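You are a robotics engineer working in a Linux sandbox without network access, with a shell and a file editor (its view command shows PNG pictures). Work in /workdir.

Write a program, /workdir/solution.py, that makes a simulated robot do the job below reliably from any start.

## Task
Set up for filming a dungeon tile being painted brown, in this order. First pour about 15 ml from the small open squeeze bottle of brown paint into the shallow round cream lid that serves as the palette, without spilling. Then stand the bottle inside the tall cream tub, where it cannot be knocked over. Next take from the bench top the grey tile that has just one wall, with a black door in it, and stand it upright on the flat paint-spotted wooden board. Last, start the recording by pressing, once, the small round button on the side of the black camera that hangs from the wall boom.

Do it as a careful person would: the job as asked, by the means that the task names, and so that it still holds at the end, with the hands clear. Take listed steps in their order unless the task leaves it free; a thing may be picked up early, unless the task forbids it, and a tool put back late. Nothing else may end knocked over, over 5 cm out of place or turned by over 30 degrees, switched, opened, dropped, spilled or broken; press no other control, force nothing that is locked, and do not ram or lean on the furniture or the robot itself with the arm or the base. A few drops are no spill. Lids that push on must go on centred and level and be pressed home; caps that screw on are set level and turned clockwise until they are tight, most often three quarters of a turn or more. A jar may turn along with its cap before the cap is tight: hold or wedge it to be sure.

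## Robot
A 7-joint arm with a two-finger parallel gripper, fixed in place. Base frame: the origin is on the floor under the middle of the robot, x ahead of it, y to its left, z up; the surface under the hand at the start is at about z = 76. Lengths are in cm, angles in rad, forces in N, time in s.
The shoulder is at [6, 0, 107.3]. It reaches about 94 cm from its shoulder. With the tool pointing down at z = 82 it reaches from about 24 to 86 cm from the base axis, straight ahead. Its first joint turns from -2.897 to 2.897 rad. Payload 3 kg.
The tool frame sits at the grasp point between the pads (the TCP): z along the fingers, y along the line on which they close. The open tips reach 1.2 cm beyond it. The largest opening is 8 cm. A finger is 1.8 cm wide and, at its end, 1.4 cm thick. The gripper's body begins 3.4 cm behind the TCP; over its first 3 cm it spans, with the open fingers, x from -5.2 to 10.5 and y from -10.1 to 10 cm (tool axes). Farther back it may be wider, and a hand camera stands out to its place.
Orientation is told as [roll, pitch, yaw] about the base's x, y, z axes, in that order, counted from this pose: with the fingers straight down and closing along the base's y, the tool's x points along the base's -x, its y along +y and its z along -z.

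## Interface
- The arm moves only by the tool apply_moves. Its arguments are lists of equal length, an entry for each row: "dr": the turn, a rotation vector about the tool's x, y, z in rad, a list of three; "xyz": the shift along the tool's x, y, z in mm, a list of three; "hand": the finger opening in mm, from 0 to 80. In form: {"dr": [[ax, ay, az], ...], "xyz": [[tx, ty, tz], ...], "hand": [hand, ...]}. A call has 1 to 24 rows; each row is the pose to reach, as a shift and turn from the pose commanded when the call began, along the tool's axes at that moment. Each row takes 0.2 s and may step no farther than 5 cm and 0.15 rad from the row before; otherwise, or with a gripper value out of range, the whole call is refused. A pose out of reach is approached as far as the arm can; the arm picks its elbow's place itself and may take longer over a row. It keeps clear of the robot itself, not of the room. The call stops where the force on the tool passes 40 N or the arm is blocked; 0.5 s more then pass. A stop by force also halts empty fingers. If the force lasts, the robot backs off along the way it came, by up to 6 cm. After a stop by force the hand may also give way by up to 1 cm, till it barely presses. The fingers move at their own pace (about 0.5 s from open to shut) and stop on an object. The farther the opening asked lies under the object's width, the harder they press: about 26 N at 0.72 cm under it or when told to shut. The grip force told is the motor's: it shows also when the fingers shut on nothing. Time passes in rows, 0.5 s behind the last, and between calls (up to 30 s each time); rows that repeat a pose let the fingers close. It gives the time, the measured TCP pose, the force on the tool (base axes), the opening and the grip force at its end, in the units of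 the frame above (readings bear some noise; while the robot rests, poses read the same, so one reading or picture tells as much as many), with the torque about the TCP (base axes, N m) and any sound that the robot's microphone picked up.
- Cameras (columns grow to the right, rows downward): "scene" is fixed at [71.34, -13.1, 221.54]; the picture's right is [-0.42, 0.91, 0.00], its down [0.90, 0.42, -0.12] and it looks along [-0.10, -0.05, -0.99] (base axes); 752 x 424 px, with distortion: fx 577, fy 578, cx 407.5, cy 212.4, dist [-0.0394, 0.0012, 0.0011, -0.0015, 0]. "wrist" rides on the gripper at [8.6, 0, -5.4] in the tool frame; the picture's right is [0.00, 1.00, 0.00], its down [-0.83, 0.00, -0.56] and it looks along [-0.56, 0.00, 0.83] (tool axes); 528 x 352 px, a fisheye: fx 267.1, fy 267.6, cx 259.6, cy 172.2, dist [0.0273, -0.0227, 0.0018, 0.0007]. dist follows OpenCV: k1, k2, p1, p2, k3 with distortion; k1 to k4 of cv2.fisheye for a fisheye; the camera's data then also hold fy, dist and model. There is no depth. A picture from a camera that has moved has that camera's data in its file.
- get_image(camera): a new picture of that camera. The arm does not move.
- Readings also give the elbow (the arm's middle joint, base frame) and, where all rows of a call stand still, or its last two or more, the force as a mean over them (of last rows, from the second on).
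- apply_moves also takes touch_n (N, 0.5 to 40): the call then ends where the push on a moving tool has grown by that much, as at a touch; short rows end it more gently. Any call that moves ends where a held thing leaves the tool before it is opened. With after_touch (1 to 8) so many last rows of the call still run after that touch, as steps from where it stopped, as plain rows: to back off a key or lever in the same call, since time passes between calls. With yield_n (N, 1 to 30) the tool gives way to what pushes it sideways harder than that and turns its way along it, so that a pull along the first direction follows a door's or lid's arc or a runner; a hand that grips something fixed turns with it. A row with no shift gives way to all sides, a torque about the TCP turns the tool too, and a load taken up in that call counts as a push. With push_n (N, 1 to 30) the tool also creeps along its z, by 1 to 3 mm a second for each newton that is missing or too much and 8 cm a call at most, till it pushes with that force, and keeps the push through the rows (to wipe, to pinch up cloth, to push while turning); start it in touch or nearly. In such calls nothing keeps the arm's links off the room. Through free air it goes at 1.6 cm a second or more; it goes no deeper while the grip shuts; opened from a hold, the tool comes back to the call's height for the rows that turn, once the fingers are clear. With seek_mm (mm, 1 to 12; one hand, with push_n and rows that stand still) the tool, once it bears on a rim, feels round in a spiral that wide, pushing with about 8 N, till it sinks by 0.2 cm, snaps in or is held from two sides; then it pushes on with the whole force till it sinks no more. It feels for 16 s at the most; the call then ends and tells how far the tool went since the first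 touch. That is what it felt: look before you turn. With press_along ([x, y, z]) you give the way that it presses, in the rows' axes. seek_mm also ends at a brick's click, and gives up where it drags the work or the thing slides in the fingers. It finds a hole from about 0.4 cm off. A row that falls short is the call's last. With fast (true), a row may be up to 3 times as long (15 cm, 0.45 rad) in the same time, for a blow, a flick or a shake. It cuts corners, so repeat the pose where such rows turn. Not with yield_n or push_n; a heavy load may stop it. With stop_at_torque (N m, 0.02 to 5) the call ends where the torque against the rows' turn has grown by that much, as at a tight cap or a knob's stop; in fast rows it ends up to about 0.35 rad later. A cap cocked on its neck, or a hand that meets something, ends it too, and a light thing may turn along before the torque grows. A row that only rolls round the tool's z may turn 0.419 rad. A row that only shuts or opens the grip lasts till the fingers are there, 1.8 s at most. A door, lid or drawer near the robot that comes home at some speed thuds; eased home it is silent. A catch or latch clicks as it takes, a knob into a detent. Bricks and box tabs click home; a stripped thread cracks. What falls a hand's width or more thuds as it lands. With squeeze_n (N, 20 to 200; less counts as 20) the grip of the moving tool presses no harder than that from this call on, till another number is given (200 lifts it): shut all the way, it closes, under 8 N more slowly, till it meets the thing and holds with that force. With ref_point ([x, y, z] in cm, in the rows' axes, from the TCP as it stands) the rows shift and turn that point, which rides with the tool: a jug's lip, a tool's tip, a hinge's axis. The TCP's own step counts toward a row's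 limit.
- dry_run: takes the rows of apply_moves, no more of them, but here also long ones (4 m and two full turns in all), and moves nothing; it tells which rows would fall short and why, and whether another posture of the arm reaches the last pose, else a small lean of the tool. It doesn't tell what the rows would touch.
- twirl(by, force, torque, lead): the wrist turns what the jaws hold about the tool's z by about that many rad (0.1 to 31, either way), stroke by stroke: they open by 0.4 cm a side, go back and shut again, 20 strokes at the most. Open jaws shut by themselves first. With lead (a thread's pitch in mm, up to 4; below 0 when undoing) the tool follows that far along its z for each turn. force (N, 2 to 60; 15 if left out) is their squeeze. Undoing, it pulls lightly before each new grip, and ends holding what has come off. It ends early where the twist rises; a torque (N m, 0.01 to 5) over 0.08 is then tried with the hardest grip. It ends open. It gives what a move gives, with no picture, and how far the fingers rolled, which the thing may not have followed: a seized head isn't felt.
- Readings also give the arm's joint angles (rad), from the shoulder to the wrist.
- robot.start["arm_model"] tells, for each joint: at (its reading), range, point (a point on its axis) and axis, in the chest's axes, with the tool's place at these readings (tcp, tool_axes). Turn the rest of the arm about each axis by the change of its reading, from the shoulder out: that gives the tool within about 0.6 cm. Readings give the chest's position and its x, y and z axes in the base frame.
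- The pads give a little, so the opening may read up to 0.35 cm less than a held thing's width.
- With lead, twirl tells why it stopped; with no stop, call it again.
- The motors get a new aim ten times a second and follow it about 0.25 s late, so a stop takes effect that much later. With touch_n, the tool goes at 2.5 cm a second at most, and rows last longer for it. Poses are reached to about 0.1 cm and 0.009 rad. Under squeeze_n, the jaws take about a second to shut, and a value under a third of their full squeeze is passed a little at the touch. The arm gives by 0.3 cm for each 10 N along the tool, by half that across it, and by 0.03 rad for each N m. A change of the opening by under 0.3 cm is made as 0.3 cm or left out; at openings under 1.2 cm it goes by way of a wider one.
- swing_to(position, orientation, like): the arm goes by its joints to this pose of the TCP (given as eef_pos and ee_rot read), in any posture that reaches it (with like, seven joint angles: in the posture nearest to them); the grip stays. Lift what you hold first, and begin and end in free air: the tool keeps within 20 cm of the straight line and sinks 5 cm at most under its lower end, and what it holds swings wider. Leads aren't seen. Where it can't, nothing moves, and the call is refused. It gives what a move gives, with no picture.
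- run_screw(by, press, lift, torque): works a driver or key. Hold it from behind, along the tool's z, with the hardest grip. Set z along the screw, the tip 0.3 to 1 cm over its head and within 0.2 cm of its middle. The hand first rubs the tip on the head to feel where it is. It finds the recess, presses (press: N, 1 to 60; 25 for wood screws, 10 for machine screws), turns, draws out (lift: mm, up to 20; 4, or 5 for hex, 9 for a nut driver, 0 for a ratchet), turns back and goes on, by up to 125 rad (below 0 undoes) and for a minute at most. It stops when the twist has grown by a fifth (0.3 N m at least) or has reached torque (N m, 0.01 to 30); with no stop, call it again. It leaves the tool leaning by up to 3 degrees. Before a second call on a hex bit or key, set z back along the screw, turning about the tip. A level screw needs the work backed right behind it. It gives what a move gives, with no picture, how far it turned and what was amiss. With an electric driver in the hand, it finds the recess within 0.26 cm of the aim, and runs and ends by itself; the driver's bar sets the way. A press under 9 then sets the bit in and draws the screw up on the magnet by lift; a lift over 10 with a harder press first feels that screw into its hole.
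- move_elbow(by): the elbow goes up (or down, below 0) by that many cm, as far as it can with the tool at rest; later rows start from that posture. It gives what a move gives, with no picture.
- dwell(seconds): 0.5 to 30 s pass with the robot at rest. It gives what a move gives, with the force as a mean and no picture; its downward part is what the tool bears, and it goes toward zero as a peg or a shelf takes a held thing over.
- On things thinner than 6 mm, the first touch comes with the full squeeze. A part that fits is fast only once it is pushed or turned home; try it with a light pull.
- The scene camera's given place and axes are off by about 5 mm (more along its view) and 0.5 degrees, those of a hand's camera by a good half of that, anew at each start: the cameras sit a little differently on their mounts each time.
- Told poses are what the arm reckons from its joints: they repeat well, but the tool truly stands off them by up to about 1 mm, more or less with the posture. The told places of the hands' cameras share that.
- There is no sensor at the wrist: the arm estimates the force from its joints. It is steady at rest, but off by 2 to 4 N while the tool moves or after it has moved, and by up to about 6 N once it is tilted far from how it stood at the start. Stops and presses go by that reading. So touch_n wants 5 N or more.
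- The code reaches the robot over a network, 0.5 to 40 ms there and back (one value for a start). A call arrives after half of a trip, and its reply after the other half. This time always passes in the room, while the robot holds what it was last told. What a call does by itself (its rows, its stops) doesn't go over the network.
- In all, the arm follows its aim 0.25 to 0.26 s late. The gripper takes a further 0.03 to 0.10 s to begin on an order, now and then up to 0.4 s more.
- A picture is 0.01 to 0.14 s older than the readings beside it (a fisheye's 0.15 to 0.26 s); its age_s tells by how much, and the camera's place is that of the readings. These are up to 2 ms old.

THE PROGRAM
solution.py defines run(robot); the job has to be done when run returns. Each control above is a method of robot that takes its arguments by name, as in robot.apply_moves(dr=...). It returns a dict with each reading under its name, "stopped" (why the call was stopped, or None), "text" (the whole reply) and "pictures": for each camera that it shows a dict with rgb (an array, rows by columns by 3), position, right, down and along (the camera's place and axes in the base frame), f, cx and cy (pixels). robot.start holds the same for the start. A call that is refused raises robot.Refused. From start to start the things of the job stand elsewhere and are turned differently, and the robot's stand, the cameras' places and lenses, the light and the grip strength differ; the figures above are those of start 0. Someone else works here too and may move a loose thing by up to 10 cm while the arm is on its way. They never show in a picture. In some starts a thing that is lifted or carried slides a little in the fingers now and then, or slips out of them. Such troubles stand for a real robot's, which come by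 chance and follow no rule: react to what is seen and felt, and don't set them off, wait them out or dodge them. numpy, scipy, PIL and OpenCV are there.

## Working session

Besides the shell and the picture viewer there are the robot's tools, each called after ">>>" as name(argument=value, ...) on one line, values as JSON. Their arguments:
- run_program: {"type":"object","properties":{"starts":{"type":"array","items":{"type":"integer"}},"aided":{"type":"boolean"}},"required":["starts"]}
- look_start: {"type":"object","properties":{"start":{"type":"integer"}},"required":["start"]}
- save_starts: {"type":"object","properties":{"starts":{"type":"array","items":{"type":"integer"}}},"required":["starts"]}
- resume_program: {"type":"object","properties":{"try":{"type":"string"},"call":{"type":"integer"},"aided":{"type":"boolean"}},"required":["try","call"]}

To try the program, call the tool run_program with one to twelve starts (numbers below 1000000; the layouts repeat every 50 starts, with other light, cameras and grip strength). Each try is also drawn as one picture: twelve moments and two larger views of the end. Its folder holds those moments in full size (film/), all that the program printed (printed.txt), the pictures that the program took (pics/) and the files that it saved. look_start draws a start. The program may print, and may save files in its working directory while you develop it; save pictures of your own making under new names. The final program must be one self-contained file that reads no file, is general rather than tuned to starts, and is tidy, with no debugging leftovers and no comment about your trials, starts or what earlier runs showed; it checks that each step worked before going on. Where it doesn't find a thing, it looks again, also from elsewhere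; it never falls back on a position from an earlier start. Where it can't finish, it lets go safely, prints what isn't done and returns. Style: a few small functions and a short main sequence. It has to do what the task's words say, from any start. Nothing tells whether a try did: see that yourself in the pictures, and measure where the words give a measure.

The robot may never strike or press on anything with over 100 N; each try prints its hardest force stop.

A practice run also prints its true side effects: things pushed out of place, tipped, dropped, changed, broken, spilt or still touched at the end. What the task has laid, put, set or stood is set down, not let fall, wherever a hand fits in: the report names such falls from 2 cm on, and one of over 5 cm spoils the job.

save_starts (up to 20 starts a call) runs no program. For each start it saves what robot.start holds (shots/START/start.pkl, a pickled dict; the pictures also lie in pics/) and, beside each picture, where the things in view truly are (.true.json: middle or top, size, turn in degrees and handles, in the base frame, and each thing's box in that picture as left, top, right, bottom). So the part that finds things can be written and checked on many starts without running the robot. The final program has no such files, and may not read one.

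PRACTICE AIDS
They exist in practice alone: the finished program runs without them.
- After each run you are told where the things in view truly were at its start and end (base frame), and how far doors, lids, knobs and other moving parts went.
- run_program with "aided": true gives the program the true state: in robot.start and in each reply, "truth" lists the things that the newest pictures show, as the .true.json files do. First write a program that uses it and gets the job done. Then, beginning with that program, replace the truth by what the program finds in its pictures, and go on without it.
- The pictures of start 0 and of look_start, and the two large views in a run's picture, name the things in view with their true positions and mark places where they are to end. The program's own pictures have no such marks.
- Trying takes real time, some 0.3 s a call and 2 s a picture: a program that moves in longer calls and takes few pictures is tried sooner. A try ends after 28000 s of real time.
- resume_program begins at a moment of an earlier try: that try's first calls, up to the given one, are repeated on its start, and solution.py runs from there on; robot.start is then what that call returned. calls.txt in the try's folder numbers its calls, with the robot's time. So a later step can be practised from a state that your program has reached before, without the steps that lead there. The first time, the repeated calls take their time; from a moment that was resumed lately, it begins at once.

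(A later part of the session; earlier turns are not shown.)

```bash
cd /workdir && cat src/c_arm.py
```

```text
# ---------------------------------------------------------------- the arm

# Balls (x, y, z, radius) round the links, from the shoulder with all joints at zero ...
LINK_BALLS = {
    2: [(0, 0, 14, 7), (2, 0, 23, 7), (8.2, 4, 31.6, 7.5), (8.2, -4, 31.6, 7.5)],
    3: [(1, 0, 41, 7)],
    4: [(0, 0, 47, 6), (0, 4, 52, 5.5), (0, 7.5, 57, 4), (0, 8.7, 63, 4.3), (0, 7.5, 70, 6)],
    5: [(0, 0, 70, 5.5), (-8.8, 0, 66.5, 5.5), (-8.8, 0, 72, 5)],
}
# ... and round the hand and its camera, in the tool frame.
HAND_BALLS = [(0, y, z, 2.9) for y in (-8, -4, 0, 4, 8) for z in (-5.7, -9)] + [
    (-3.2, 0, -7, 3), (-4, 0, -5, 1.6), (9.4, 0, -6.8, 2.5), (5.5, 0, -8.5, 1.6), (0, 0, -14, 5),
    (0, -6.5, -13.5, 3.2)]
LOAD_BALLS = {"bottle": [(0, 0, z, 1.9) for z in (1.2, 3.2, 5.2, 7.2)] + [(0, 0, 9.5, 0.9)],
              "tile": [(x, y, 1.2, 1.9) for x in (-1.3, 1.3) for y in (-1.3, 1.3)]
              + [(WALL_MIDDLE, y, 4.5, 1.6) for y in (-1.4, 1.4)]}
# What the hand camera sees of a shut finger on the +y side, and of the hand's body.
FINGER = [box((-1, 1), (-0.1, 1.55), (-0.6, 1.2)),
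          np.r_[box((-1, 1), (0.7, 1.8), [-0.4]), box((-1, 1), (1.1, 2.8), (-2, -3.5))]]
PALM = [box((-2, 1), (y, y + 3), (-3.05, -6)) for y in range(-12, 12, 3)]
POST, POST_RADIUS = np.array([-15.3, 17.1]), 3.0  # the upright on the robot's own stand
REST = np.array([0, -0.3, 0, 2.0, 0, 1.4, -0.7])
FOLDED = np.array([0, -0.7, 0, 2.3, 0, 1.54, 0])


def span(a, b):
    """How far postures are apart."""
    return np.linalg.norm(np.subtract(a, b) * [2, 2, 1.5, 1.5, 1, 1, 0.7], axis=-1)


class Arm:
    """Kinematics, clearance and movements of the robot."""

    def __init__(self, robot):
        self.robot, self.now = robot, robot.start
        model = robot.start["arm_model"]
        chest = shift(*robot.start["chest position"])
        self.low, self.high = np.array(model["range"]).T
        self.axes, self.points = np.array(model["axis"]), apply(chest, model["point"])
        self.axes /= np.linalg.norm(self.axes, axis=1, keepdims=True)
        self.zero = np.array(model["at"])
        self.tool = chest @ shift(*model["tcp"])
        self.tool[:3, :3] = Rotation.from_matrix(np.transpose(model["tool_axes"])).as_matrix()
        straight = np.linalg.inv(self.links(np.zeros((1, 7)))[:, 0]) @ shift(*self.points[1])
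        self.balls = [(j, apply(straight[j], np.array(b)[:, :3]), np.array(b)[:, 3])
                      for j, b in LINK_BALLS.items()]
        wrist = robot.start["pictures"]["wrist"]
        self.coolest = {"scene": [], "wrist": []}
        self.misplaced = self.mount_error(View(wrist, []))
        self.eye = apply(np.linalg.inv(self.pose), wrist["position"]) + self.misplaced
        self.sight = self.pose[:3, :3].T @ wrist["along"]
        self.opening = 8.0
        self.held = self.width = self.grip = None  # what is in the hand; grip: the tool's pose in its frame
        self.first_grip = None  # the grip on the bottle as it was taken
        self.obstacles = cKDTree([[0, 0, 0]])
        self.wariness = 0.0  # more room to keep, after the arm has met something
        self.clicks = 0

    @property
    def joints(self):
        return np.array(self.now["joint angles"])

    @property
    def pose(self):
        pose = shift(*self.now["eef_pos"])
        pose[:3, :3] = Rotation.from_euler("xyz", self.now["ee_rot"]).as_matrix()
        return pose @ DOWN

    def links(self, joints):
        """For each joint and posture, how the link behind it has moved since the start."""
        moved = np.tile(np.eye(4), (7, len(joints), 1, 1))
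        for j, (axis, point) in enumerate(zip(self.axes, self.points)):
            cross = np.cross(np.eye(3), axis)
            angle = (joints[:, j] - self.zero[j])[:, None, None]
            spin = np.eye(3) + np.sin(angle) * cross + (1 - np.cos(angle)) * (cross @ cross)
            moved[j, :, :3, :3], moved[j, :, :3, 3] = spin, point - spin @ point
            if j:
                moved[j] = moved[j - 1] @ moved[j]
        return moved

    def forward(self, joints):
        return self.links(np.atleast_2d(joints))[6] @ self.tool

    def solve(self, poses, joints, rounds):
        """Least-change inverse kinematics; gives the postures and which of them are there."""
        for _ in range(rounds):
            links = self.links(joints)
            tool = links[6] @ self.tool
            axes = np.einsum("jnab,jb->nja", links[:, :, :3, :3], self.axes)
            points = np.einsum("jnab,jb->nja", links[:, :, :3], np.c_[self.points, np.ones(7)])
            rates = np.concatenate([np.cross(axes, tool[:, None, :3, 3] - points) / 30, axes], 2)
            spin = Rotation.from_matrix(poses[:, :3, :3] @ tool[:, :3, :3].swapaxes(1, 2))
            error = np.c_[(poses - tool)[:, :3, 3] / 30, spin.as_rotvec()]
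            damped = rates.swapaxes(1, 2) @ rates + 5e-4 * np.eye(6)
            step = (rates @ np.linalg.solve(damped, error[..., None]))[..., 0]
            step /= np.maximum(1, abs(step).max(1, keepdims=True) / 0.4)
            joints = np.clip(joints + step, self.low + 0.05, self.high - 0.05)
        return joints, np.linalg.norm(error, axis=1) < 4e-3

    def body(self, joints):
        """The balls round arm, hand and load: their centres for each posture, and their radii."""
        links = self.links(joints)
        hand = np.array(HAND_BALLS + [(0, side * (self.now["finger_gap"] / 2 + y), z, r) for side in (-1, 1)
                                      for y, z, r in ((0.7, 0.2, 1.1), (1.8, -2.2, 1.3))])
        if self.held:
            load = np.array(LOAD_BALLS[self.held])
            hand = np.r_[hand, np.c_[apply(np.linalg.inv(self.grip), load[:, :3]), load[:, 3]]]
        balls = self.balls + [(6, apply(self.tool, hand[:, :3]), hand[:, 3])]
        centres = [c @ links[j, :, :3, :3].swapaxes(1, 2) + links[j, :, None, :3, 3] for j, c, _ in balls]
        return np.concatenate(centres, 1), np.concatenate([r for _, _, r in balls])

    def clearance(self, joints):
        """The least room between the balls and the obstacles, the bench or the robot's trunk."""
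        centres, radii = self.body(joints)
        room = np.minimum(self.obstacles.query(centres, distance_upper_bound=12)[0], 12)
        room = np.minimum(room, np.linalg.norm(centres[..., :2] - POST, axis=2) - POST_RADIUS + 1)
        trunk = centres[:, 10:] - self.points[1]
        trunk[..., 2] = np.maximum(trunk[..., 2] - 10, 0)
        room[:, 10:] = np.minimum(room[:, 10:], np.linalg.norm(trunk, axis=2) - 12)
        height = centres[..., 2] - radii - BENCH + np.where(radii > 2, -0.2, 1)  # fingers and load may go lower
        return np.where(height < 0, -99, np.minimum(room - radii, height + 1)).min(1)

    def rate(self, ways, joints, limit=0.08):
        """Follows ways of poses from these postures, limit short of the joints' ends; gives room and strain."""
        room, strain = np.full(len(ways), 3.0), np.zeros(len(ways))
        joints, alive = joints.copy(), np.arange(len(ways))
        for step in range(ways.shape[1]):
            new, there = self.solve(ways[alive, step], joints[alive], 5)
            there &= abs(new - joints[alive]).max(1) < 0.7
            joints[alive] = new
            slack = np.minimum(new - self.low, self.high - new).min(1)
            slack = np.minimum(slack, new[:, 3] - 0.45)
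            strain[alive] = np.maximum(strain[alive], np.maximum(0, 0.3 - slack) * 10)
            room[alive] = np.where(there & (slack > limit), np.minimum(room[alive], self.clearance(new)), -99)
            alive = alive[room[alive] > -1]
            if not len(alive):
                break
        return room, strain

    def plan(self, ways, costs=0.0, need=0.5, tries=4):
        """Ranks ways (lists of poses) by room, ease and cost; gives (number, first posture)s."""
        ways = np.array(ways)
        number = np.tile(np.arange(len(ways)), tries)
        seeds = np.tile(REST, (len(number), 1))
        seeds[:, 0] = np.arctan2(ways[number, 0, 1, 3], ways[number, 0, 0, 3])
        seeds += RANDOM.normal(size=seeds.shape) * [0.3, 0.3, 0.4, 0.3, 0.8, 0.5, 1.3]
        seeds[:len(ways)] = self.joints
        joints, there = self.solve(ways[number, 0], seeds, 25)
        number, joints = number[there], joints[there]
        if not len(number):
            return []
        room, strain = self.rate(ways[number], joints)
        cost = ((costs + np.zeros(len(ways)))[number] - room + 2 * np.maximum(1.2 - room, 0) + strain
                + 0.3 * abs(joints[:, 2]) + 0.25 * np.linalg.norm(joints - self.joints, axis=1))
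        self.last_plan = number, room, strain, cost
        return [(number[k], joints[k]) for k in np.argsort(cost) if room[k] >= need]

    def lean(self, joints):
        """How far from upright the held thing is in these postures."""
        grip = self.grip[2, :3] if self.held else np.zeros(3)
        return np.arccos(np.clip(self.forward(joints)[:, 2, :3] @ grip, -1, 1))

    def waypoints(self, goal, count=1500):
        """Postures round the direct way to goal; half of them draw the tool in and up, but don't tip it."""
        direct = np.linspace(self.joints, goal, count)
        spread = np.array([0.5, 0.4, 0.4, 0.4, 0.6, 0.5, 0.8]) * RANDOM.uniform(0.15, 1, (count, 1))
        nodes = np.clip(direct + RANDOM.normal(size=direct.shape) * spread, self.low + 0.1, self.high - 0.1)
        poses = between(self.pose, self.forward(goal)[0], count)
        poses[:, :3, 3] = self.forward(nodes)[:, :3, 3] * RANDOM.uniform((0.3, 0.3, 1), 1, (count, 3))
        poses[:, 2, 3] = RANDOM.uniform(BENCH + 12, BENCH + 45, count)
        nodes[::2] = self.solve(poses[::2], nodes[::2], 10)[0]
        return RANDOM.permutation(nodes)

    def route(self, goal, margin):
        """Postures that lead clear of everything to goal, or None: a tree grows from each end."""
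        def spare(joints):
            return np.where(self.lean(joints) < most_lean, self.clearance(joints), -99)

        def advance(a, b):
            line = np.linspace(a, b, int(span(a, b) / 0.06) + 3)
            need = np.minimum(margin, (tight + 2 * span(line[:, None], ends)).min(1))
            blocked = np.nonzero(spare(line) < need)[0]
            return line[max(blocked[0] - 3, 0)] if len(blocked) else b

        def shorten(path):
            last = next(k for k in range(len(path))[::-1] if k < 2 or advance(path[0], path[k]) is path[k])
            return path[:1] + (shorten(path[last:]) if last else [])

        ends, nodes = np.array([self.joints, goal]), self.waypoints(goal)
        tight, most_lean = self.clearance(ends) - 0.3, max(*self.lean(ends), 35 * DEG) + 8 * DEG
        nodes = nodes[spare(nodes) > margin + 1][:300]
        trees = [[[end]] for end in ends]
        for count, target in enumerate([goal, *nodes[np.argsort(span(nodes[:, None], ends).sum(1))]]):
            for tree in trees[::(-1) ** count]:
                path = tree[np.argmin(span([path[-1] for path in tree], target))]
                target = advance(path[-1], target)
                tree.append(path + [target])
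            if trees[0][-1][-1] is trees[1][-1][-1]:
                return shorten(trees[0][-1] + trees[1][-1][-2::-1])
        return None

    def swing(self, joints):
        pose = self.forward(joints)[0]
        angles = Rotation.from_matrix((pose @ DOWN)[:3, :3]).as_euler("xyz")
        self.now = self.robot.swing_to(position=pose[:3, 3].tolist(), orientation=angles.tolist(),
                                       like=joints.tolist())

    def lost(self):
        return bool(self.held) and self.now["finger_gap"] < self.width - 0.6

    def check(self, may_touch=False):
        self.clicks += "click" in (self.now.get("heard") or "")
        if self.lost():
            raise Trouble(f"the {self.held} slipped out of the fingers")
        if self.now["stopped"] and not may_touch:
            self.wariness += 0.7
            raise Trouble("the arm was stopped: " + self.now["stopped"])

    def wait(self, seconds):
        self.now = self.robot.dwell(seconds=seconds)
        self.check()

    def travel(self, goal, margin=3.0):
        """Takes the arm clear of everything to a posture; tells whether it got there."""
        path = self.route(goal, margin)
        if path is None:
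            return False
        for a, b in zip(path, path[1:]):
            for posture in np.linspace(a, b, int(abs(b - a).max() / 0.7) + 2)[1:]:
                before = self.joints
                try:
                    self.swing(posture)
                except self.robot.Refused:
                    return False
                if self.now["stopped"] and not self.lost():
                    self.swing(before)
                    self.wariness += 1
                    raise Trouble("the arm met something on its way")
                self.check()
        self.wait(0.5)  # pictures lag behind the readings
        return True

    def move(self, *goals, step=2.5, swivel=0.1, rest=2, **options):
        """Moves the tool straight through these poses; with touch_n, tells whether it was stopped."""
        rows = [self.pose]
        for goal in goals:
            distance, angle = apart(rows[-1], goal)
            rows += list(between(rows[-1], goal, int(max(distance / step, angle / swivel)) + 1))
        rows = rows[1:] + rows[-1:] * rest
        for k in range(0, len(rows), 24):
            steps = np.linalg.inv(self.pose) @ rows[k:k + 24]
            self.now = self.robot.apply_moves(
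                dr=Rotation.from_matrix(steps[:, :3, :3]).as_rotvec().tolist(),
                xyz=(steps[:, :3, 3] * 10).tolist(), hand=[self.opening * 10] * len(steps), **options)
            self.check("touch_n" in options)
            if self.now["stopped"]:
                break
        return bool(self.now["stopped"])

    def open(self, opening):
        self.held, self.opening = None, opening
        self.move(self.pose, rest=3, squeeze_n=20)

    def gaze(self, target, heading, dip, distance, aside=0.0):
        """The tool pose at which the hand camera looks down at target, turned aside by so much."""
        lean = np.pi / 2 - dip - np.arccos(self.sight[2])
        eye = shift(*target) @ turn("z", heading) @ turn("y", dip) @ shift(-distance)
        return eye @ turn("z", aside) @ turn("y", -dip) @ leaning(0, lean) @ shift(*-self.eye)

    def mount_error(self, view):
        """How far the hand camera is from its told place, judged by the pads' edges in its picture."""
        y = self.now["finger_gap"] / 2 + 0.9
        edges = [(np.linspace((0.9, y, -0.25), (0.9, y, 0.95), 8), (0, 0.1, 0)),
                 (np.linspace((0.7, y, -0.45), (-0.6, y, -0.45), 8), (0, 0, -0.15)),
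                 (np.linspace((0.9, y + 0.1, 1.15), (0.9, y + 0.4, 1.15), 3), (0, 0, -0.12))]
        sides = [np.concatenate([(line + sign * np.array(to_white)) * (1, mirror, 1)
                                 for line, to_white in edges for mirror in (-1, 1)]) for sign in (1, -1)]

        def contrast(errors):
            white, black = [view.sample(view.light, apply(self.pose, side - np.reshape(errors, (-1, 1, 3))))
                            for side in sides]
            return np.tanh(white - black).mean(1)

        errors = box(*[np.linspace(-1.2, 1.2, 25)] * 3)
        return climb(lambda error: contrast(error)[0], errors[np.argmax(contrast(errors))], [0.05] * 3, 4)[0]

    def view(self, picture):
        centres, radii = self.body(self.joints[None])
        parts = [ball(centre, radius * 1.1 + 0.3) for centre, radius in zip(centres[0], radii)]
        if picture["model"] != "fisheye":
            return View(picture, self.coolest["scene"], parts)
        half = self.now["finger_gap"] / 2
        hand = PALM + [(part + (0, half, 0)) * (1, side, 1) for part in FINGER for side in (-1, 1)]
        return View(picture, self.coolest["wrist"], parts[:4] + [apply(self.pose, part) for part in hand],
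                    self.pose[:3, :3] @ self.misplaced)

    def seen_grip(self, view, *ranges):
        """The grip on the bottle by its label, within these shifts (x, y, z) and swings from the first grip."""
        def grip(slide):
            outward = 0.5 * slide[2] if self.held else 0  # it slides down toward the finger tips
            return shift(outward) @ shift(*slide[:3]) @ self.first_grip @ turn("y", slide[3])

        def misfit(slide):
            doubts = (0.1, 0.5, 0, 0.3 if slide[3] > swung else 2.5)  # its weight swings it one way only
            return np.square(slide - (0, 0, 0, swung)) @ doubts - view.label(tool @ np.linalg.inv(grip(slide)))

        tool, slides = self.pose, np.array(list(product(*ranges)))
        swung = np.arcsin(self.first_grip[:3, 0] @ self.grip[:3, 2])
        start = min(slides, key=misfit)
        best = minimize(misfit, start, method="Nelder-Mead", options={
            "initial_simplex": [start, *start + np.diag(np.ptp(slides, axis=0) / 20)], "xatol": 2e-3})
        note("slide", (best.x * (1, 1, 1, 57.3)).round(2), round(best.fun, 2))
        if best.fun > -0.2 or (np.array(apart(self.grip, grip(best.x * (1, 0, 1, 1)))) > (0.5, 0.04)).any(): brief(f"follow {(best.x * (1, 1, 1, 57.3)).round(1)} {best.fun:.2f}")
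        return grip(best.x * (1, 0, 1, 1)) if best.fun < -0.2 else self.grip

    def look(self, camera="wrist"):
        view = self.view(self.robot.get_image(camera=camera)["pictures"][camera])
        if camera == "wrist" and self.held == "bottle":
            self.grip = self.seen_grip(view, [0], (-0.15, 0.15), np.arange(-0.4, 1.5, 0.2), np.arange(-9, 40, 3) * DEG)
        return view
```

```bash
cd /workdir && cat src/e_job.py
```

```text
# ---------------------------------------------------------------- taking and setting down

def take(scene, name, grips, costs):
    """Picks a thing up with the best of these grips: (the tool's pose in the thing's frame, the width there)."""
    arm = scene.arm

    def way(grip, _=None):
        tool = scene.pose(name) @ grip
        return [tool @ shift(z=-back) for back in (11, 8, 5, 2.5, 0)] + [shift(z=up) @ tool for up in (2.5, 5)]

    arm.open(8)
    for _ in range(4):
        grip, width = scene.reach(name, way, grips, costs)
        arm.move(way(grip)[2])
        if not scene.confirm(name):
            continue
        poses = way(grip)
        if not arm.move(poses[4], touch_n=10):
            arm.open(0)
            if abs(arm.now["finger_gap"] - width) < 0.45:
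                arm.width, arm.grip = arm.now["finger_gap"], grip
                if name == "bottle":
                    arm.first_grip = arm.grip = turn("z", -np.arctan2(grip[1, 2], grip[0, 2])) @ grip
                    arm.first_grip = arm.grip = arm.seen_grip(
                        arm.look(), np.arange(-1.2, 1.3, 0.2), (-0.15, 0.15), np.arange(-0.3, 0.4, 0.1), [0])
                arm.held = name
                arm.move(poses[-1], step=1.5)
                return
            arm.open(8)
        brief(f"missed {name} {arm.now['finger_gap']}")
        arm.move(poses[0])
        scene.search(name)
    raise Trouble(f"the {name} can't be gripped")


def set_down(scene, goal):
    """Lowers the held thing till it stands at the pose goal, lets go and draws the hand up."""
    arm, name = scene.arm, scene.arm.held
    above, tool = arm.pose, goal @ arm.grip
    if arm.move(shift(z=2.5) @ tool, touch_n=6):
        arm.move(above)
        raise Trouble(f"the {name} met something on its way down")
    arm.move(shift(z=-0.3) @ tool, step=0.25, touch_n=5)
    note("down", arm.now["stopped"], (arm.pose - tool)[:3, 3].round(2), arm.now["force"])
    for wider in (0.6, 2.8):  # the thing settles between the fingers first
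        arm.open(min(8.0, arm.width + wider))
    scene.places[name] = np.array([goal[0, 3], goal[1, 3], np.arctan2(goal[1, 0], goal[0, 0])])
    scene.rests[name] = shift(z=goal[2, 3] - BENCH)
    arm.move(shift(z=4) @ tool, step=1)
    arm.move(shift(z=4) @ tool @ shift(z=-7))


def lowering(goal, grip):
    """The tool's way down to where the held thing has the pose goal, and its way out."""
    tool = goal @ grip
    return [shift(z=z) @ tool for z in (4, 2, 0)] + [shift(z=4) @ tool @ shift(z=-back) for back in (0, 3.5, 7)]


def free_hand(scene):
    """Looks for what has slipped out of the hand, or stands what it holds where it came from."""
    arm, name = scene.arm, scene.arm.held
    if arm.lost():
        scene.places[name][:2] = arm.pose[:2, 3]
        arm.open(8)
        scene.search(name)
    elif name:
        options = [(standing([*scene.places[name][:2], heading]), arm.grip) for heading in HEADINGS]
        set_down(scene, scene.go(lowering, options)[0])


def attempt(step, scene, *arguments, tries=4):
    """Does a step; after a trouble it begins again with the hand free."""
    for count in range(tries):
        try:
            if count:
                free_hand(scene)
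            return step(scene, *arguments)
        except (Trouble, scene.arm.robot.Refused) as trouble:
            if count == tries - 1:
                raise
            print(f"Trying again, as {trouble}.")


# ---------------------------------------------------------------- the bottle

ML_PER_CM, PUDDLE_HEIGHT, FLOOR_ML = 20.0, 0.6, 7.5  # FLOOR_ML just covers the lid's floor
ENOUGH = 12.0  # the thick paint heaps up in the middle: its edge reads this once about 14 ml are in
FIRST_TILT, LEAST_STEP, ML_PER_DEGREE = 86.8, 1.2, 2.3


def hold_bottle(scene):
    """Takes the bottle just under its shoulder, anew if it has slid far in the fingers."""
    arm = scene.arm
    if arm.held and (np.array(apart(arm.grip, arm.first_grip)) > (0.6, 20 * DEG)).any():
        brief("regrip")
        free_hand(scene)
    if not arm.held:
        grips = [shift(z=7.5) @ leaning(heading, lean * DEG) for lean in (46, 35) for heading in HEADINGS]
        take(scene, "bottle", list(product(grips, [2 * BOTTLE_RADIUS])), np.repeat([0, 2.5], len(HEADINGS)))


def pouring(lid, heading, height, tilt):
    """The pose of the bottle that has its lip over the lid's middle at this tilt."""
    height = max(height, BOTTLE_HEIGHT * np.cos(tilt) + 1.05 * np.sin(tilt) + 2.5)
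    return (shift(*lid[:3, 3]) @ turn("z", heading) @ shift(0.9, 0, height) @ turn("y", tilt)
            @ shift(-MOUTH_RADIUS, 0, -BOTTLE_HEIGHT))


def steepest_fall(view, image, lid, radii, heights):
    """The (radius, height) on this line at which the image falls most on the lid's far side, and by how much."""
    line = np.transpose(np.broadcast_arrays(radii, heights))
    values = view.sample(image, apply(lid, [rings(circle, count=150)[np.r_[-20:21]] for circle in line])).mean(1)
    fall = -np.gradient(gaussian_filter1d(values, 2))
    steps = np.arange(len(line)) - fall.argmax()
    weights = np.maximum(fall - 0.6 * fall.max(), 1e-9) * (abs(steps) < 12)
    return *(weights @ line / weights.sum()), np.ptp(np.interp((-15, 12), steps, values))


def gauge(view, place):
    """How clear the paint's edge is on the lid's far wall, the ml by its height, and the floor's wet share."""
    lid = standing([*place[:2], view.bearing(place)])
    warmth = view.tint[..., 1].copy()
    wet = np.float32((warmth > 0.7) | (view.rgb.min(2) > 200))
    floor = rings((0.5, PUDDLE_HEIGHT), (1.3, PUDDLE_HEIGHT), (1.7, PUDDLE_HEIGHT)) + (0.6, 0, 0)
    rim = steepest_fall(view, view.rgb[..., 0].copy(), lid, LID_RIM + np.linspace(-0.4, 0.4, 33), LID_HEIGHT)[0]
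    _, level, clear = steepest_fall(view, warmth, lid @ shift(rim - LID_RIM), LID_BORE, np.linspace(-0.3, 1.6, 96))
    return clear, ML_PER_CM * (level - LID_FLOOR), view.sample(wet, apply(lid, floor)[None]).mean()


def lid_content(scene, expected):
    """The ml in the lid. The paint's edge is clear only on a lit wall; on a shaded one it reads low."""
    readings = []
    for count in range(3):
        view = scene.inspect("lid")
        clear, amount, wet = gauge(view, scene.places["lid"])
        brief(f"ml {amount:.1f}/{clear * 100:.0f}" + (f"/{wet:.1f}" if wet < 0.9 else ""))
        if clear > 0.57:
            return amount
        readings.append((wet, amount if clear > 0.33 else 0))
        if count < 2:
            scene.gaze("lid", (17, 21, 26), view.bearing(scene.places["lid"]))
    wet, amount = np.max(readings, 0)
    return max(amount, expected, FLOOR_ML) if wet > 0.75 else FLOOR_ML * wet


def pour_portion(scene, tilt):
    """Holds the bottle at a tilt over the lid till it stops running; ends with the lid in view beside it."""
    arm = scene.arm

    def way(heading, roll, height, away):
        lid, angles = scene.pose("lid"), (42, 52, 62, 72, 80, tilt)
        poses = [pouring(lid, heading, height, angle * DEG) @ turn("z", roll) @ arm.grip for angle in angles]
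        back = np.r_[-poses[-1][:2, 2] / np.linalg.norm(poses[-1][:2, 2]), 0.4] * away  # out from under the camera
        poses[:3] = [shift(*back * share) @ pose for share, pose in zip((1, 1, 0.5), poses)]
        aside = (np.linalg.inv(poses[0]) @ lid)[1, 3]
        return [poses[0] @ shift(y=aside - np.copysign(7, aside))] + poses[1:]

    hold_bottle(scene)
    options = list(product(HEADINGS, (-0.3, 0.3, -0.6, 0.6, -0.9, 0.9), (4.4, 6.5, 8.5), (0, 10)))
    moves = [apart(arm.pose, way(*option)[0])[1] > 0.1 for option in options]  # the same way pours alike
    option = scene.reach("lid", way, options, np.abs(options) @ (0, 1, 1, 0.3) + 3 * np.array(moves), tries=2)
    note("pour option", np.round(option, 2))
    poses = way(*option)
    try:
        arm.move(*poses[1:-1], swivel=0.08)
        for _ in range(3):
            scene.watch("lid")
            if not scene.passable(way(*option)[-1:], "lid"):
                raise Trouble("the bottle has slid too far in the fingers")
            if apart(arm.pose, way(*option)[-1])[1] > 0.5 * DEG:
                arm.move(way(*option)[-1], swivel=0.05)
            arm.wait(4)
        brief(f"({arm.lean(arm.joints)[0] / DEG:.1f})")
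    finally:
        arm.move(poses[4], poses[3], swivel=0.08, rest=5)
        arm.move(poses[2], poses[1], swivel=0.08, rest=5)
    arm.move(poses[0], step=1.5)


def pour(scene):
    """Tilts the bottle a little farther each time, till the lid holds about 15 ml."""
    tilt, amount = FIRST_TILT, 0.0
    while tilt < 115:
        attempt(pour_portion, scene, tilt)
        amount = attempt(lid_content, scene, amount)
        if amount > ENOUGH:
            return
        step = LEAST_STEP + max(0, FLOOR_ML - 1 - amount) / ML_PER_DEGREE
        tilt, amount = tilt + step, amount + 0.6 * step * ML_PER_DEGREE  # a cautious guess at the next reading
    raise Trouble("the lid doesn't fill")


def stow_bottle(scene):
    """Lowers the bottle into the tub as deep as the fingers, which don't fit in, allow."""
    arm = scene.arm

    def goal(heading, short):
        tips = apply(arm.grip, box((-0.9, 0.9), [0], [1.1]))[:, 2].min()
        return standing([*scene.places["tub"][:2], heading]) @ shift(-short, 0, max(TUB_FLOOR, TUB_HEIGHT + 0.5 - tips))

    def way(*option):
        return [goal(*option) @ shift(x, 0, 8.3) @ arm.grip for x in (-6, 0)] + lowering(goal(*option), arm.grip)

    hold_bottle(scene)
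    options = list(product(HEADINGS, (0, 0.8)))
    option = scene.reach("tub", way, options, [3 * short for _, short in options])
    arm.move(way(*option)[1])
    scene.watch("tub")
    arm.move(way(*option)[1])
    set_down(scene, goal(*option))


def stow(scene):
    """Stands the bottle in the tub and makes sure that the tub still stands round it."""
    attempt(stow_bottle, scene)
    scene.inspect("tub")
    if np.linalg.norm((scene.places["tub"] - scene.places["bottle"])[:2]) > 3:
        raise Trouble("the bottle isn't in the tub")


# ---------------------------------------------------------------- the tile

def tile_grips(rest):
    """Grips from above on the top of the wall, by its faces or by its ends; and the widths there."""
    leans = [0] + [side * lean * DEG for lean in (15, 30, 38, 45, 60, 68, 76) for side in (-1, 1)]
    by_ends = shift(0.7, 0, 4.7) if abs(rest[2, 0]) > 0.5 else shift(WALL_MIDDLE, 0, 4.7)
    kinds = [(shift(WALL_MIDDLE, 0, 4.8), np.pi / 2, WALL_THICKNESS), (by_ends, 0, TILE_WIDTH)]
    grips = [(point @ leaning(heading + side, lean), width)
             for point, heading, width in kinds for side in (0, np.pi) for lean in leans]
    return [(grip, width) for grip, width in grips if (rest @ grip)[2, 2] < -0.45]


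def move_tile(scene):
    arm = scene.arm

    def goal(heading):
        return scene.pose("board") @ turn("z", heading) @ shift(z=BOARD_HEIGHT)

    def way(heading, grip):
        return lowering(goal(heading), grip)

    grips = tile_grips(scene.rests["tile"])
    scene.avoid("board")
    choices = np.array([len(arm.plan([way(heading, grip) for heading in HEADINGS], need=0)) for grip, _ in grips])
    costs = np.array([1.5 * np.arccos(-grip[2, 2]) + 0.5 * width for grip, width in grips]) + 3 * (choices < 6)
    useful = np.flatnonzero(choices >= min(1, choices.max()))
    take(scene, "tile", [grips[k] for k in useful], costs[useful])
    heading, _ = scene.reach("board", way, list(product(HEADINGS, [arm.grip])))
    set_down(scene, goal(heading))
    scene.inspect("tile")
    scene.inspect("board")
    if scene.rests["tile"][2, 2] < 0.9 or not scene.over_board("tile", 3):
        raise Trouble("the tile doesn't stand on the board")


# ---------------------------------------------------------------- the button

def brightest(views, poses, middle, bright, dark, costs=0.0):
    """The one of these poses of the camera at which a circle about middle is brighter than others."""
    total = 0
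    for view in views:
        light = [view.sample(view.light, (apply(turn("y", np.pi / 2), rings((radius, 0), count=20)) + middle)
                             @ poses[:, :3, :3].swapaxes(1, 2) + poses[:, None, :3, 3])
                 for radius in (bright, *dark)]
        total += np.tanh(3 * (light[0] - np.max(light[1:], 0))).mean(1) / len(views)
    return poses[np.argmax(total - costs)], total[np.argmax(total - costs)]


def find_button(views, camera):
    """The camera's pose near this one by the button's bright ring and the knob's cap, and how clear the ring is."""
    for reach, count, pull in ((2.5, 41, 0.03), (0.15, 7, 0)):
        line = np.linspace(-reach, reach, count)
        steps = box(line, line, line[abs(line) < 0.3])
        camera, ring = brightest(views, np.array([camera @ shift(*step) for step in steps]), BUTTON,
                                 0.47, (0.2, 0.8), pull * (steps ** 2).sum(1))
    angles = np.arange(-15, 16) * DEG
    poses = np.array([camera @ shift(*BUTTON) @ turn("z", angle) @ shift(*-BUTTON) for angle in angles])
    return brightest(views, poses, KNOB, 0.15, (0.5,), 3 * angles ** 2)[0], ring


def presses(eye):
    """Tool poses in the camera's frame that put a corner of the shut fingers on the button, and their costs."""
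    fingers = solid([box((-0.9, 0.9), (-1.42, 1.42), (-0.5, 1.15)),
                     np.r_[box((-0.9, 0.9), (-1.5, 1.5), [-0.5]), box((-0.9, 0.9), (-2.7, 2.7), [-2.1])]], 8)
    tools, costs = [], []
    for heading, dip, spin in product((-16, -8, 0, 15, 30), (-30, -15, 0, 15, 30, 45), range(0, 360, 15)):
        tool = leaning(heading * DEG, (90 - dip) * DEG) @ turn("z", spin * DEG)
        corners = apply(tool, box((-0.8, 0.8), (-1.3, 1.3), [1.15]))
        second, lead = corners[np.argsort(corners[:, 0])[-2:]]
        tool = shift(*(BUTTON - lead)) @ tool
        beside = apply(tool, fingers) - KNOB
        room = np.linalg.norm(beside[beside[:, 0] > -0.4, 1:], axis=1).min() - KNOB_RADIUS
        sight = BUTTON - apply(tool @ shift(z=-6), eye)
        square, past_knob, _ = sight / np.linalg.norm(sight)
        if room > 0.3 and lead[0] - second[0] > 0.15 and square > 0.6 and past_knob > 0:
            tools.append(tool)
            costs.append(-6 * room - 6 * square)
    return tools, np.array(costs)


def press_button(scene):
    """Finds the button in two looks and presses it in one stroke."""
    arm = scene.arm
    arm.open(0)
    tools, costs = presses(arm.eye)

    def way(camera, tool):
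        return [camera @ tool @ shift(0, -3, -8), camera @ tool @ shift(0, 2, -5), camera @ shift(-3) @ tool]

    camera = scene.pose("camera")
    _, tool = scene.go(way, list(product([camera], tools)), costs + RANDOM.random(len(costs)), need=0.3)
    views = [scene.look()]
    arm.move(way(find_button(views, camera)[0], tool)[1], touch_n=12)
    views.append(scene.look())
    camera, clear = find_button(views, camera)
    brief(f"button {apply(camera, BUTTON).round(2)} yaw {np.arctan2(camera[1, 0], camera[0, 0]) / DEG:.0f} q {clear:.2f}")
    back = [arm.pose, way(camera, tool)[0]]
    if clear < 0.72:
        scene.places["camera"] = fit("camera", views + [scene.look("scene")], scene.places["camera"], any_yaw=False)[0]
    elif not arm.move(way(camera, tool)[2], touch_n=12):
        scene.places["camera"] = np.array([*camera[:2, 3], np.arctan2(camera[1, 0], camera[0, 0])])
        arm.move(camera @ shift(1.0) @ tool, step=0.2, touch_n=10)
        brief(f"depth {(np.linalg.inv(camera) @ arm.pose - tool)[:3, 3].round(2)} {arm.now.get('heard')}")
        arm.move(way(camera, tool)[2])
    arm.move(*back)


def start_recording(scene):
    """Presses the button; tries again only if it hasn't clicked."""
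    before = scene.arm.clicks
    for _ in range(4):
        try:
            press_button(scene)
        except Trouble as trouble:
            print("At the button:", trouble)
        if scene.arm.clicks > before:
            return
    raise Trouble("the button doesn't click")


# ---------------------------------------------------------------- the job

STEPS = [("find the things", Scene.survey),
         ("pour the paint", pour),
         ("stand the bottle in the tub", stow),
         ("stand the tile on the board", lambda scene: attempt(move_tile, scene)),
         ("start the recording", start_recording)]


def let_go(arm):
    """Rights the held thing where it is, lowers it till it touches and opens the hand."""
    thing = arm.pose @ np.linalg.inv(arm.grip)
    tool = standing([*thing[:2, 3], np.arctan2(-thing[0, 1], thing[1, 1])]) @ arm.grip
    if not arm.move(shift(z=arm.pose[2, 3] - tool[2, 3]) @ tool, touch_n=6):
        arm.move(tool, step=1, touch_n=6)
    arm.open(8)
    arm.move(arm.pose @ shift(z=-7), touch_n=10)


def withdraw(scene):
    """Stands what is still held back on the bench and folds the arm."""
    arm = scene.arm
    try:
        free_hand(scene)
    except Trouble:
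        if arm.held and not arm.lost():
            let_go(arm)
    arm.travel(FOLDED + [np.clip(arm.joints[0], -1.5, 1.5), 0, 0, 0, 0, 0, 0])


def run(robot):
    scene = Scene(Arm(robot))
    for number, (_, step) in enumerate(STEPS):
        try:
            step(scene)
        except (Trouble, robot.Refused) as trouble:
            print(f"Stopped, as {trouble}. Not done:", "; ".join(task for task, _ in STEPS[number:]))
            break
    try:
        withdraw(scene)
    except (Trouble, robot.Refused) as trouble:
        print("The arm stays where it is, as", trouble)
```

```bash
cd /workdir && cat t124.py; echo ------; cat t78.py; echo -----; cat lib.py; cat mk.sh dev_log.py mkfinal.py
```

```text
import pickle,numpy as np
(VAR,a),(_,b)=[pickle.load(open(f'/tmp/res{i}.pkl','rb')) for i in (0,1)]
for i,kw in enumerate(VAR):
    R=a[i]+b[i]; print(kw,'mean height',round(np.mean([r[2] for r in R]),2))
    for n in ('roll','blue','gold','grey','rinse','corner','mix','drip'):
        L=sorted([(r[1][n],r[0]) for r in R if n in r[1]])[::-1]; print('   ',n,len(L),'median %.1f'%np.median([x for x,_ in L]),' '.join(f'{x:.1f}@{s}' for x,s in L[:5]))
------
from lib import *
note=brief=lambda *a:None
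_find=find; out=[]
def find(name,*a,**k):
    f=_find(name,*a,**k)
    if name!='cup' and f:
        o=[q for q,p,_ in f if np.linalg.norm((p-f[0][1])[:2])>5]
        t=T.get(name); err=np.linalg.norm(f[0][1][:2]-t) if t is not None else -1
        out.append(f"{name[:3]} {f[0][0]*100:.0f}/{max(o,default=0)*100:.0f}"+('' if 0<=err<2 else f'!{err:.0f}'))
    return f
import lib; lib.find=find; lib.note=lib.brief=note
F=list({g[14:]:g for g in sorted(g for a in sys.argv[1:] for g in glob.glob(f'runs/{a}*'))}.values())
for f in F:
    r=Run(f[5:]); V=[r.at(k) for k in r.pics if r.where(k)=='survey'][:6]
    T={}
    for k in r.pics[:6]:
        r.at(k); T.update({n:np.array(t['centre'][:2]) for n,t in r.truth.items() if n in THINGS})
    T['camera']=r.log[-1]['places']['camera'][:2]
    sc=Scene(r.arm); r.arm.held=None; out.clear(); sc.take_stock(V[::2],V[1::2][-2:],0.5); print(f[5:8],f[14:].rjust(3),' '.join(out[:1]+out[2:]),flush=True)
-----
import glob,types,pickle,json,time,sys
for f in sorted(glob.glob('/workdir/src/[a-y]_*.py')): exec(compile(open(f).read(),f,'exec'))
from truth import truth,bench,start,rz,SH
import vis
def fake(st): return types.SimpleNamespace(start=st)
def draw(view,name,place,im=None,rest=UPRIGHT,col=(255,0,255)):
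    im=view.camera['rgb'].copy() if im is None else im
    for c,p in SHAPES[name]: cv2.polylines(im,[view.outline(apply(standing(place)@rest,p))],True,col,1,cv2.LINE_AA,4)
    return im
def wrap(a,p=360): return (a+p/2)%p-p/2
def true_place(s,n):
    if n=='camera':
        b=bench(s)
        if b is None: return None
        y=b[1]+np.arctan2(-.94,.33); return np.array([*(b[0]-rz(y)@BUTTON)[:2],y])
    t=truth(s)[n]; return np.array([*t['centre'][:2],t['yaw']*DEG])
def load_run(folder,with_start=True):
    st,log=pickle.load(open(folder+'/log.pkl','rb')); arm=Arm(fake(st)); V=[]
    if with_start: V=[('s0',arm.view(st['pictures']['scene'])),('w0',arm.view(st['pictures']['wrist']))]
    for n,now,r in log:
        arm.now=now; arm.opening=now['finger_gap']
        V.append((n,arm.view(list(r['pictures'].values())[0])))
    return arm,V
def show(ims,cols,out='v/a.png'):
    from mont import mont
    mont([np.ascontiguousarray((np.dstack([i]*3) if i.ndim==2 else i[...,::-1]).clip(0,255).astype(np.uint8)) for i in ims],cols,out)
def offline_scene(s):
    f=sorted(glob.glob(f'runs/013_start{s}'))[-1]
    arm,V=load_run(f,False); sc=Scene(arm)
    ok=sc.take_stock([v for n,v in V[1::2]],[v for n,v in V[2::2]])
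    return sc,ok,V
def height_picture(sc,half=55,k=5):
    c=sc.middle[:2].round().astype(int); H=np.pad(sc.heights,60)[c[0]+175-half:c[0]+175+half,c[1]+175-half:c[1]+175+half]
    im=cv2.applyColorMap((np.sqrt(H/42)*255).astype(np.uint8),cv2.COLORMAP_TURBO)[...,::-1]
    im=cv2.resize(np.ascontiguousarray(im),None,fx=k,fy=k,interpolation=0)
    P=lambda p:(int((p[1]-c[1]+half+.5)*k),int((p[0]-c[0]+half+.5)*k))
    for n,p in sc.places.items(): cv2.circle(im,P(p),int(THINGS.get(n,4)*k),(255,255,255),1); cv2.putText(im,n[:3],P(p),0,.4,(255,255,255))
    for p in sc.cups: cv2.circle(im,P(p),4*k,(255,0,255),1)
    return im
class Run:
    def __init__(s,folder):
        s.start,s.log,extra=pickle.load(open('runs/'+folder+'/log.pkl','rb')); s.arm=Arm(fake(s.start)); s.scene=Scene(s.arm)
        if extra: s.scene.heights,s.scene.cups=extra
        s.pics=[k+1 for k,e in enumerate(s.log) if e['call']=='get_image']
    def at(s,k):
        e=s.log[k-1]; a=s.arm; a.now=e['now']; a.held=e['held']; a.grip=e['grip']; s.scene.places={n:np.array(p) for n,p in e['places'].items()}
        s.scene.rests=e.get('rests') or {n:UPRIGHT for n in e['places']}
        if e.get('more'): a.width,a.first_grip,a.label,a.opening=e['more']
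        s.truth={SH.get(t['name'],t['name']):t for t in e['reply'].get('truth',[])}
        if e['call']=='get_image': return a.view(list(e['reply']['pictures'].values())[0])
    def where(s,k): return '>'.join(x for x in s.log[k-1]['stack'][2:] if x not in('look','f','<listcomp>'))
    def picture(s,k,lines=True):
        v=s.at(k); im=v.camera['rgb'].copy()
        if lines:
            for n,p in s.scene.places.items():
                if n!=s.arm.held and (np.r_[p[:2],80]-v.eye)@v.axes[2]>3: draw(v,n,p,im,s.scene.rests[n])
            if s.arm.held:
                for c,p in SHAPES[s.arm.held]: cv2.polylines(im,[v.outline(apply(s.arm.pose@np.linalg.inv(s.arm.grip),p))],True,(0,255,0),1,cv2.LINE_AA,4)
        cv2.putText(im,f'{k} {s.where(k)}',(20,14),0,0.45,(255,255,0)); return cv2.resize(im,(528,352))
def crop(v,p,half=45,k=4):
    u,w=v.project([*p[:2],77]).round().astype(int); im=np.pad(v.camera['rgb'],((half,half),(half,half),(0,0)))[w:w+2*half,u:u+2*half]
    return cv2.resize(im,None,fx=k,fy=k,interpolation=cv2.INTER_CUBIC)
def unroll(v,place):
    away=np.arctan2(*(place[:2]-v.eye[:2])[::-1])+np.linspace(-1.2,1.2,240)[:,None]
    z=np.linspace(2.8,-0.6,171)
    wall=np.stack(np.broadcast_arrays(LID_BORE*np.cos(away),LID_BORE*np.sin(away),z),-1)+(*place[:2],BENCH)
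    im=v.sample(v.rgb,wall).transpose(1,0,2).copy()
    for h in (0.25,1.0,1.75): im[int(round((2.8-h)*50)),::20]=(255,0,255)
    return cv2.resize(im,(360,256))
def side_view(v,p):
    a=np.arctan2(*(v.eye[:2]-p[:2])[::-1])+np.linspace(-1.3,1.3,90)[None]; z=np.linspace(10,2,321)[:,None]
    pts=np.stack(np.broadcast_arrays(1.5*np.cos(a),1.5*np.sin(a),z),-1)+(*p[:2],BENCH)
    im=(v.sample(v.rgb,pts)*1.6).clip(0,255)
    for h in range(3,10): im[(10-h)*40,:6]=(255,0,255)
    return im
note=brief=print
def binding(arm,way,q):
    worst=(99,)
    for i,p in enumerate(way):
        q,ok=arm.solve(p[None],q.reshape(1,7),8); c,rad=arm.body(q); d,j=arm.obstacles.query(c[0]); d=d-rad; b=np.argmin(d)
        d2=c[0,:,2]-BENCH+1-rad
        if d[b]<worst[0]: worst=(d[b].round(1),'step',i,'ball',int(b),(arm.obstacles.data[j[b]]-(0,0,76)).round().tolist())
        if d2.min()<worst[0]: worst=(d2.min().round(1),'step',i,'ball',int(np.argmin(d2)),'bench')
    return worst
def survey_views(s):
    f=sorted(g for g in glob.glob(f'runs/*_start{s}') if os.path.exists(g+'/log.pkl') and (g[5:8]>='032' or g[5:8] in('013','028')))
    if not f: return None
    f=f[-1]
    if f[5:8]=='013': arm,V=load_run(f,False); V=[v for n,v in V[1:]]
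    else: r=Run(f[5:]); arm=r.arm; V=[r.at(k) for k in r.pics if r.where(k)=='survey']
    return arm,V
import os
cat src/[a-z]_*.py $1 > solution.py; python3 -m py_compile solution.py; wc -l solution.py

# ---- development wrapper: logs every call
import pickle,time,traceback,sys
_run=run
class _Rec:
    def __init__(s,robot): s.r=robot; s.start=robot.start; s.Refused=robot.Refused; s.log=[]; s.now=robot.start; s.seen={}; s.hand={}; s.was=False; s.note(robot.start)
    def note(s,r):
        for t in r.get('truth',[]):
            c=np.array(t['centre']); o=s.seen.get(t['name'])
            if o is not None and 'clear mix' not in t['name'] and 'on the roll' not in t['name'] and sum(u['name']==t['name'] for u in r['truth'])==1 and np.linalg.norm(c-o)>0.25 and not any(k in t['name'] and _S and _S[0].arm.held==n for k,n in (('stone paint bottle','bottle'),('single','tile'))):
                (note if any(k in t['name'] for k in ('stone paint bottle','single')) and s.was else brief)(f"MOVED {t['name']} {o}->{c} tilt {t.get('tilt')} call {len(s.log)}")
            s.seen[t['name']]=c
            if t['name']=='earth stone paint bottle': _T[0]=t.get('tilt')
            a=_S[0].arm if _S else None
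            if a and a.held and {'bottle':'earth stone paint bottle','tile':'single doorway tile'}[a.held]==t['name']:
                P=a.pose@np.linalg.inv(a.grip); d=a.pose[:3,:3].T@(c-apply(P,(0,0,5.05 if a.held=='bottle' else 2.9)))
                d=np.r_[d,(t.get('tilt',0)-np.degrees(np.arccos(min(1,P[2,2]))))/8]
                note('inhand',len(s.log),d.round(2))
                if abs(d-s.hand.setdefault(a.held,d)).max()>0.35: brief(f"SLID {a.held} {len(s.log)} {(d*(1,1,1,8)).round(1)}"); s.hand[a.held]=d
    def __getattr__(s,n):
        def f(**k):
            st=[x.name for x in traceback.extract_stack()[:-1] if x.filename.endswith('solution.py')]
            try: r=getattr(s.r,n)(**k)
            except s.Refused as e: brief(f'REFUSED {n} {str(e)[:80]}'); raise
            if n!='get_image':
                s.now=r
                if r['stopped']: (note if 'as much as was asked' in r['stopped'] and st[-2] in ('set_down','press_button') else brief)(f"STOP {len(s.log)+1} {st[-2]} {r['stopped'][:75]}")
                if r.get('heard') and 'press_button' not in st: brief(f'SOUND {len(s.log)+1} {st[-2]} '+str(r['heard']))
            a=_S[0].arm if _S else None
            if a and a.held: s.was=True
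            if a and not a.held: s.hand={}
            if a and 'move_tile' in st and not a.held and 'set_down' not in st and n!='get_image' and 'take' in st: s.was=False
            s.log.append(dict(call=n,args=k,stack=st,now=s.now,reply=r,held=a and a.held,grip=a and a.grip,places={n:np.array(p) for n,p in _S[0].places.items()} if _S else {},rests=dict(_S[0].rests) if _S else {},more=a and (a.width,a.first_grip,None,a.opening)))
            if n=='get_image': s.note(r)
            return r
        return f
_S=[]; _T=[None]; _brief=brief
def brief(t): _brief(t[:-1]+f'/{_T[0]})' if t[0]=='(' else t)
_init=Scene.__init__
def _i(self,arm): _init(self,arm); _S.append(self)
Scene.__init__=_i
def run(robot):
    rec=_Rec(robot); t=time.process_time()
    try: _run(rec)
    except Exception as e: note(traceback.format_exc()); brief('EXC '+repr(e)+' '+'>'.join(x.name for x in traceback.extract_tb(e.__traceback__)[2:]))
    print(' | '.join(BRIEF),'| cpu',round(time.process_time()-t)); open('notes.txt','w').write(chr(10).join(NOTES))
    pickle.dump((rec.start,rec.log,_S and (_S[0].heights,_S[0].cups)),open('log.pkl','wb'))
import re,glob,ast,sys
src=''.join(open(f).read() for f in sorted(glob.glob('/workdir/src/[a-z]_*.py')) if 'a_note' not in f)
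out=[]
for l in src.split('\n'):
    s=l.strip()
    if re.match(r'(note|brief)\(',s) or re.match(r'if .*: brief\(',s) or 'last_plan' in s: continue
    out.append(l)
t='\n'.join(out); t=re.sub(r'\n{4,}','\n\n\n',t)
t=re.sub(r'\n+(# -{20,} .*)\n',r'\n\n\n\1\n',t)
t=t.rstrip()+'\n'
tree=ast.parse(t)
open(sys.argv[1],'w').write(t)
print(len(t.split('\n')),'lines')
for i,l in enumerate(t.split('\n'),1):
    if len(l)>120: print('long',i,len(l),l.strip()[:60])
names=[n.id for n in ast.walk(tree) if isinstance(n,ast.Name) and isinstance(n.ctx,ast.Load)]+[n.attr for n in ast.walk(tree) if isinstance(n,ast.Attribute) and isinstance(n.ctx,ast.Load)]
for n in ast.walk(tree):
    if isinstance(n,ast.Name) and isinstance(n.ctx,ast.Store) and n.id not in names and n.id!='_': print('unused',n.id,n.lineno)
    if isinstance(n,ast.Attribute) and isinstance(n.ctx,ast.Store) and n.attr not in names: print('unused attr',n.attr,n.lineno)
    if isinstance(n,ast.FunctionDef):
        if n.name not in names and n.name not in('run','__init__'): print('unused def',n.name)
        loads={x.id for x in ast.walk(n) if isinstance(x,ast.Name) and isinstance(x.ctx,ast.Load)}
        for x in ast.walk(n):
            if isinstance(x,ast.Name) and isinstance(x.ctx,ast.Store) and x.id not in loads and x.id!='_': print('unused local',x.id,x.lineno)
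            if isinstance(x,ast.ExceptHandler) and x.name and x.name not in loads: print('unused exc',x.lineno)
            if isinstance(x,ast.arg) and x.arg not in loads and x.arg!='self': print('unused arg',x.arg,x.lineno)
    if isinstance(n,ast.alias) and (n.asname or n.name) not in names: print('unused import',n.name)
```

```bash
cd /workdir && cat t123.py; echo -----; cat t122.py; export OMP_NUM_THREADS=1 OPENBLAS_NUM_THREADS=1; python3 t78.py 077_start637 077_start638 077_start636
```

```text
from lib import *
class V(View):
    def __init__(s,e): s.camera=e['cam']; s.eye=e['eye']; s.axes=e['axes']; s.open=np.float32(e['open']); s.e=e
    def fitness(s,n): return np.float32(s.e[n])
PAD={n:[(p[:,None]+ball(0,0.3)[::7]).reshape(-1,3) for _,p in SHAPES[n]] for n in SHAPES}
cells=grid((0,0),115,1.0); levels=np.arange(0,42,1.5)
def carve(H,view,dip=0,mask=(),floordip=0,floornear=True):
    e=view.e
    names=[n for n in e['known'] if n in mask or n==e['held'] and mask or (e['survey'] and n=='camera')]
    view=view.without([apply(e['known'][n],p) for n in names for p in PAD[n]])
    disc=cv2.getStructuringElement(cv2.MORPH_ELLIPSE,(5,5))
    F=[np.pad(cv2.erode(cv2.medianBlur(np.uint8((view.fitness('mat')+w*view.fitness('floor'))*view.open>0.06+view.fitness('black')),7),disc),1) for w in (0,1 if e['survey'] or floornear else 0)]
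    for level in levels:
        rows,columns=np.nonzero(H>level); P=cells[rows,columns]+(0,0,level)
        u,v=np.clip(view.project(P)+1.5,0,np.array(F[0].shape[::-1])-1).astype(int).T
        d=np.degrees(np.arcsin((view.eye-P)[:,2]/np.linalg.norm(view.eye-P,axis=1)))
        ok=np.where(d>floordip,F[1][v,u],F[0][v,u])*(d>dip)>0
        H[rows[ok],columns[ok]]=level
ALL=('bottle','lid','tub','tile','camera')
VAR=eval(sys.argv[1]); res={k:[] for k in range(len(VAR))}
for f in sorted(glob.glob('/tmp/carve_*'))[int(sys.argv[2])::2]:
    T,P,cups,out=pickle.load(open(f,'rb')); views=[V(e) for e in out]
    for i,kw in enumerate(VAR):
        H=np.where(np.linalg.norm(cells[...,:2],axis=2)>33,42.,0.); done=False; mid=None
        for v in views:
            if not v.e['survey'] and not done:
                done=True
                for n,rad in THINGS.items(): H[np.linalg.norm(cells[...,:2]-P[n][:2],axis=2)<rad+2]=0
            if '639' in f and v.e['k']>46: break
            carve(H,v,**kw)
        full=levels+0.1<H[...,None]; full[...,0]=False; r,c,l=np.nonzero(full)
        tree=cKDTree(np.concatenate([cells[r,c]+levels[l,None]*(0,0,1)]+[apply(standing(p),CLEAR_CUP) for p in cups]))
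        un={}
        for n,t in T.items():
            pts=rings(*[(min(t['size'][:2])/2*(0.85 if n in('rinse','mix','drip') else 1),z) for z in np.linspace(t['foot_top_z'][0]+2,t['foot_top_z'][1]-(2.5 if n in('blue','gold','grey') else 0),6)])+(*t['centre'][:2],0)
            un[n]=tree.query(pts)[0].max()
        near=np.min([np.linalg.norm(cells[...,:2]-P[n][:2],axis=2) for n in THINGS],0)<15
        res[i].append((f[-7:-4],un,H[near].mean()))
pickle.dump((VAR,res),open(f'/tmp/res{sys.argv[2]}.pkl','wb'))
-----
# cache the views of runs for carving tests
from lib import *
import lib
note=brief=lambda *a:None
lib.note=lib.brief=note
CL={'blue acrylic bottle':'blue','rinse water cup':'rinse','gold paint bottle':'gold','clear mixing cup':'mix','clear drip cup':'drip','castle grey paint bottle':'grey','paper towel roll':'roll','corner doorway tile':'corner'}
for f in sys.argv[1:]:
    r=Run(f); arm=r.arm; T={}
    for rep in [r.start]+[e['reply'] for e in r.log]:
        for t in rep.get('truth',[]):
            if t['name'] in CL: T.setdefault(CL[t['name']],t)
    S=[k for k in r.pics if r.where(k)=='survey']; V=[r.at(k) for k in S]
    r.at(S[-1]+1); P=r.scene.places; hand,above=V[::2],V[1::2][-2:]
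    U=[r.scene.unblock(v) for v in hand+above]
    a,b=(fit('board',s,P['board'],any_yaw=False)[0] for s in (U[:len(hand)],U[len(hand):])); drift=np.clip(a-b,-2.5,2.5)*(1,1,0)
    out=[]
    def pack(v,k,survey):
        if v.camera['model']!='fisheye': v.eye=v.eye+drift
        c={n:v.camera[n] for n in v.camera if n!='rgb'}
        sc=r.scene; known={n:sc.pose(n) for n in sc.places}
        if arm.held: known[arm.held]=arm.pose@np.linalg.inv(arm.grip)
        out.append(dict(k=k,survey=survey,cam=c,eye=v.eye,axes=v.axes,open=np.uint8(v.open),known=known,held=arm.held,**{n:np.float16(v.fitness(n)) for n in('mat','floor','black')}))
    for v in hand+above: pack(v,0,True)
    for k in r.pics:
        if k>S[-1] and not r.where(k).endswith('take'):
            pack(r.at(k),k,False)
    pickle.dump((T,P,r.scene.cups,out),open(f'/tmp/carve_{f}.pkl','wb'))
077 636 cam 54/3 boa 84/0 bot 56/15 lid 79/35 tub 57/-69 til 52/13
077 637 cam 65/4 boa 82/-76 bot 58/22 lid 69/46 tub 77/-68 til 15/2
077 638 cam 29/9!3 boa 84/-78 bot 48/15 lid 73/36 tub 60/-59 til 54/10
```

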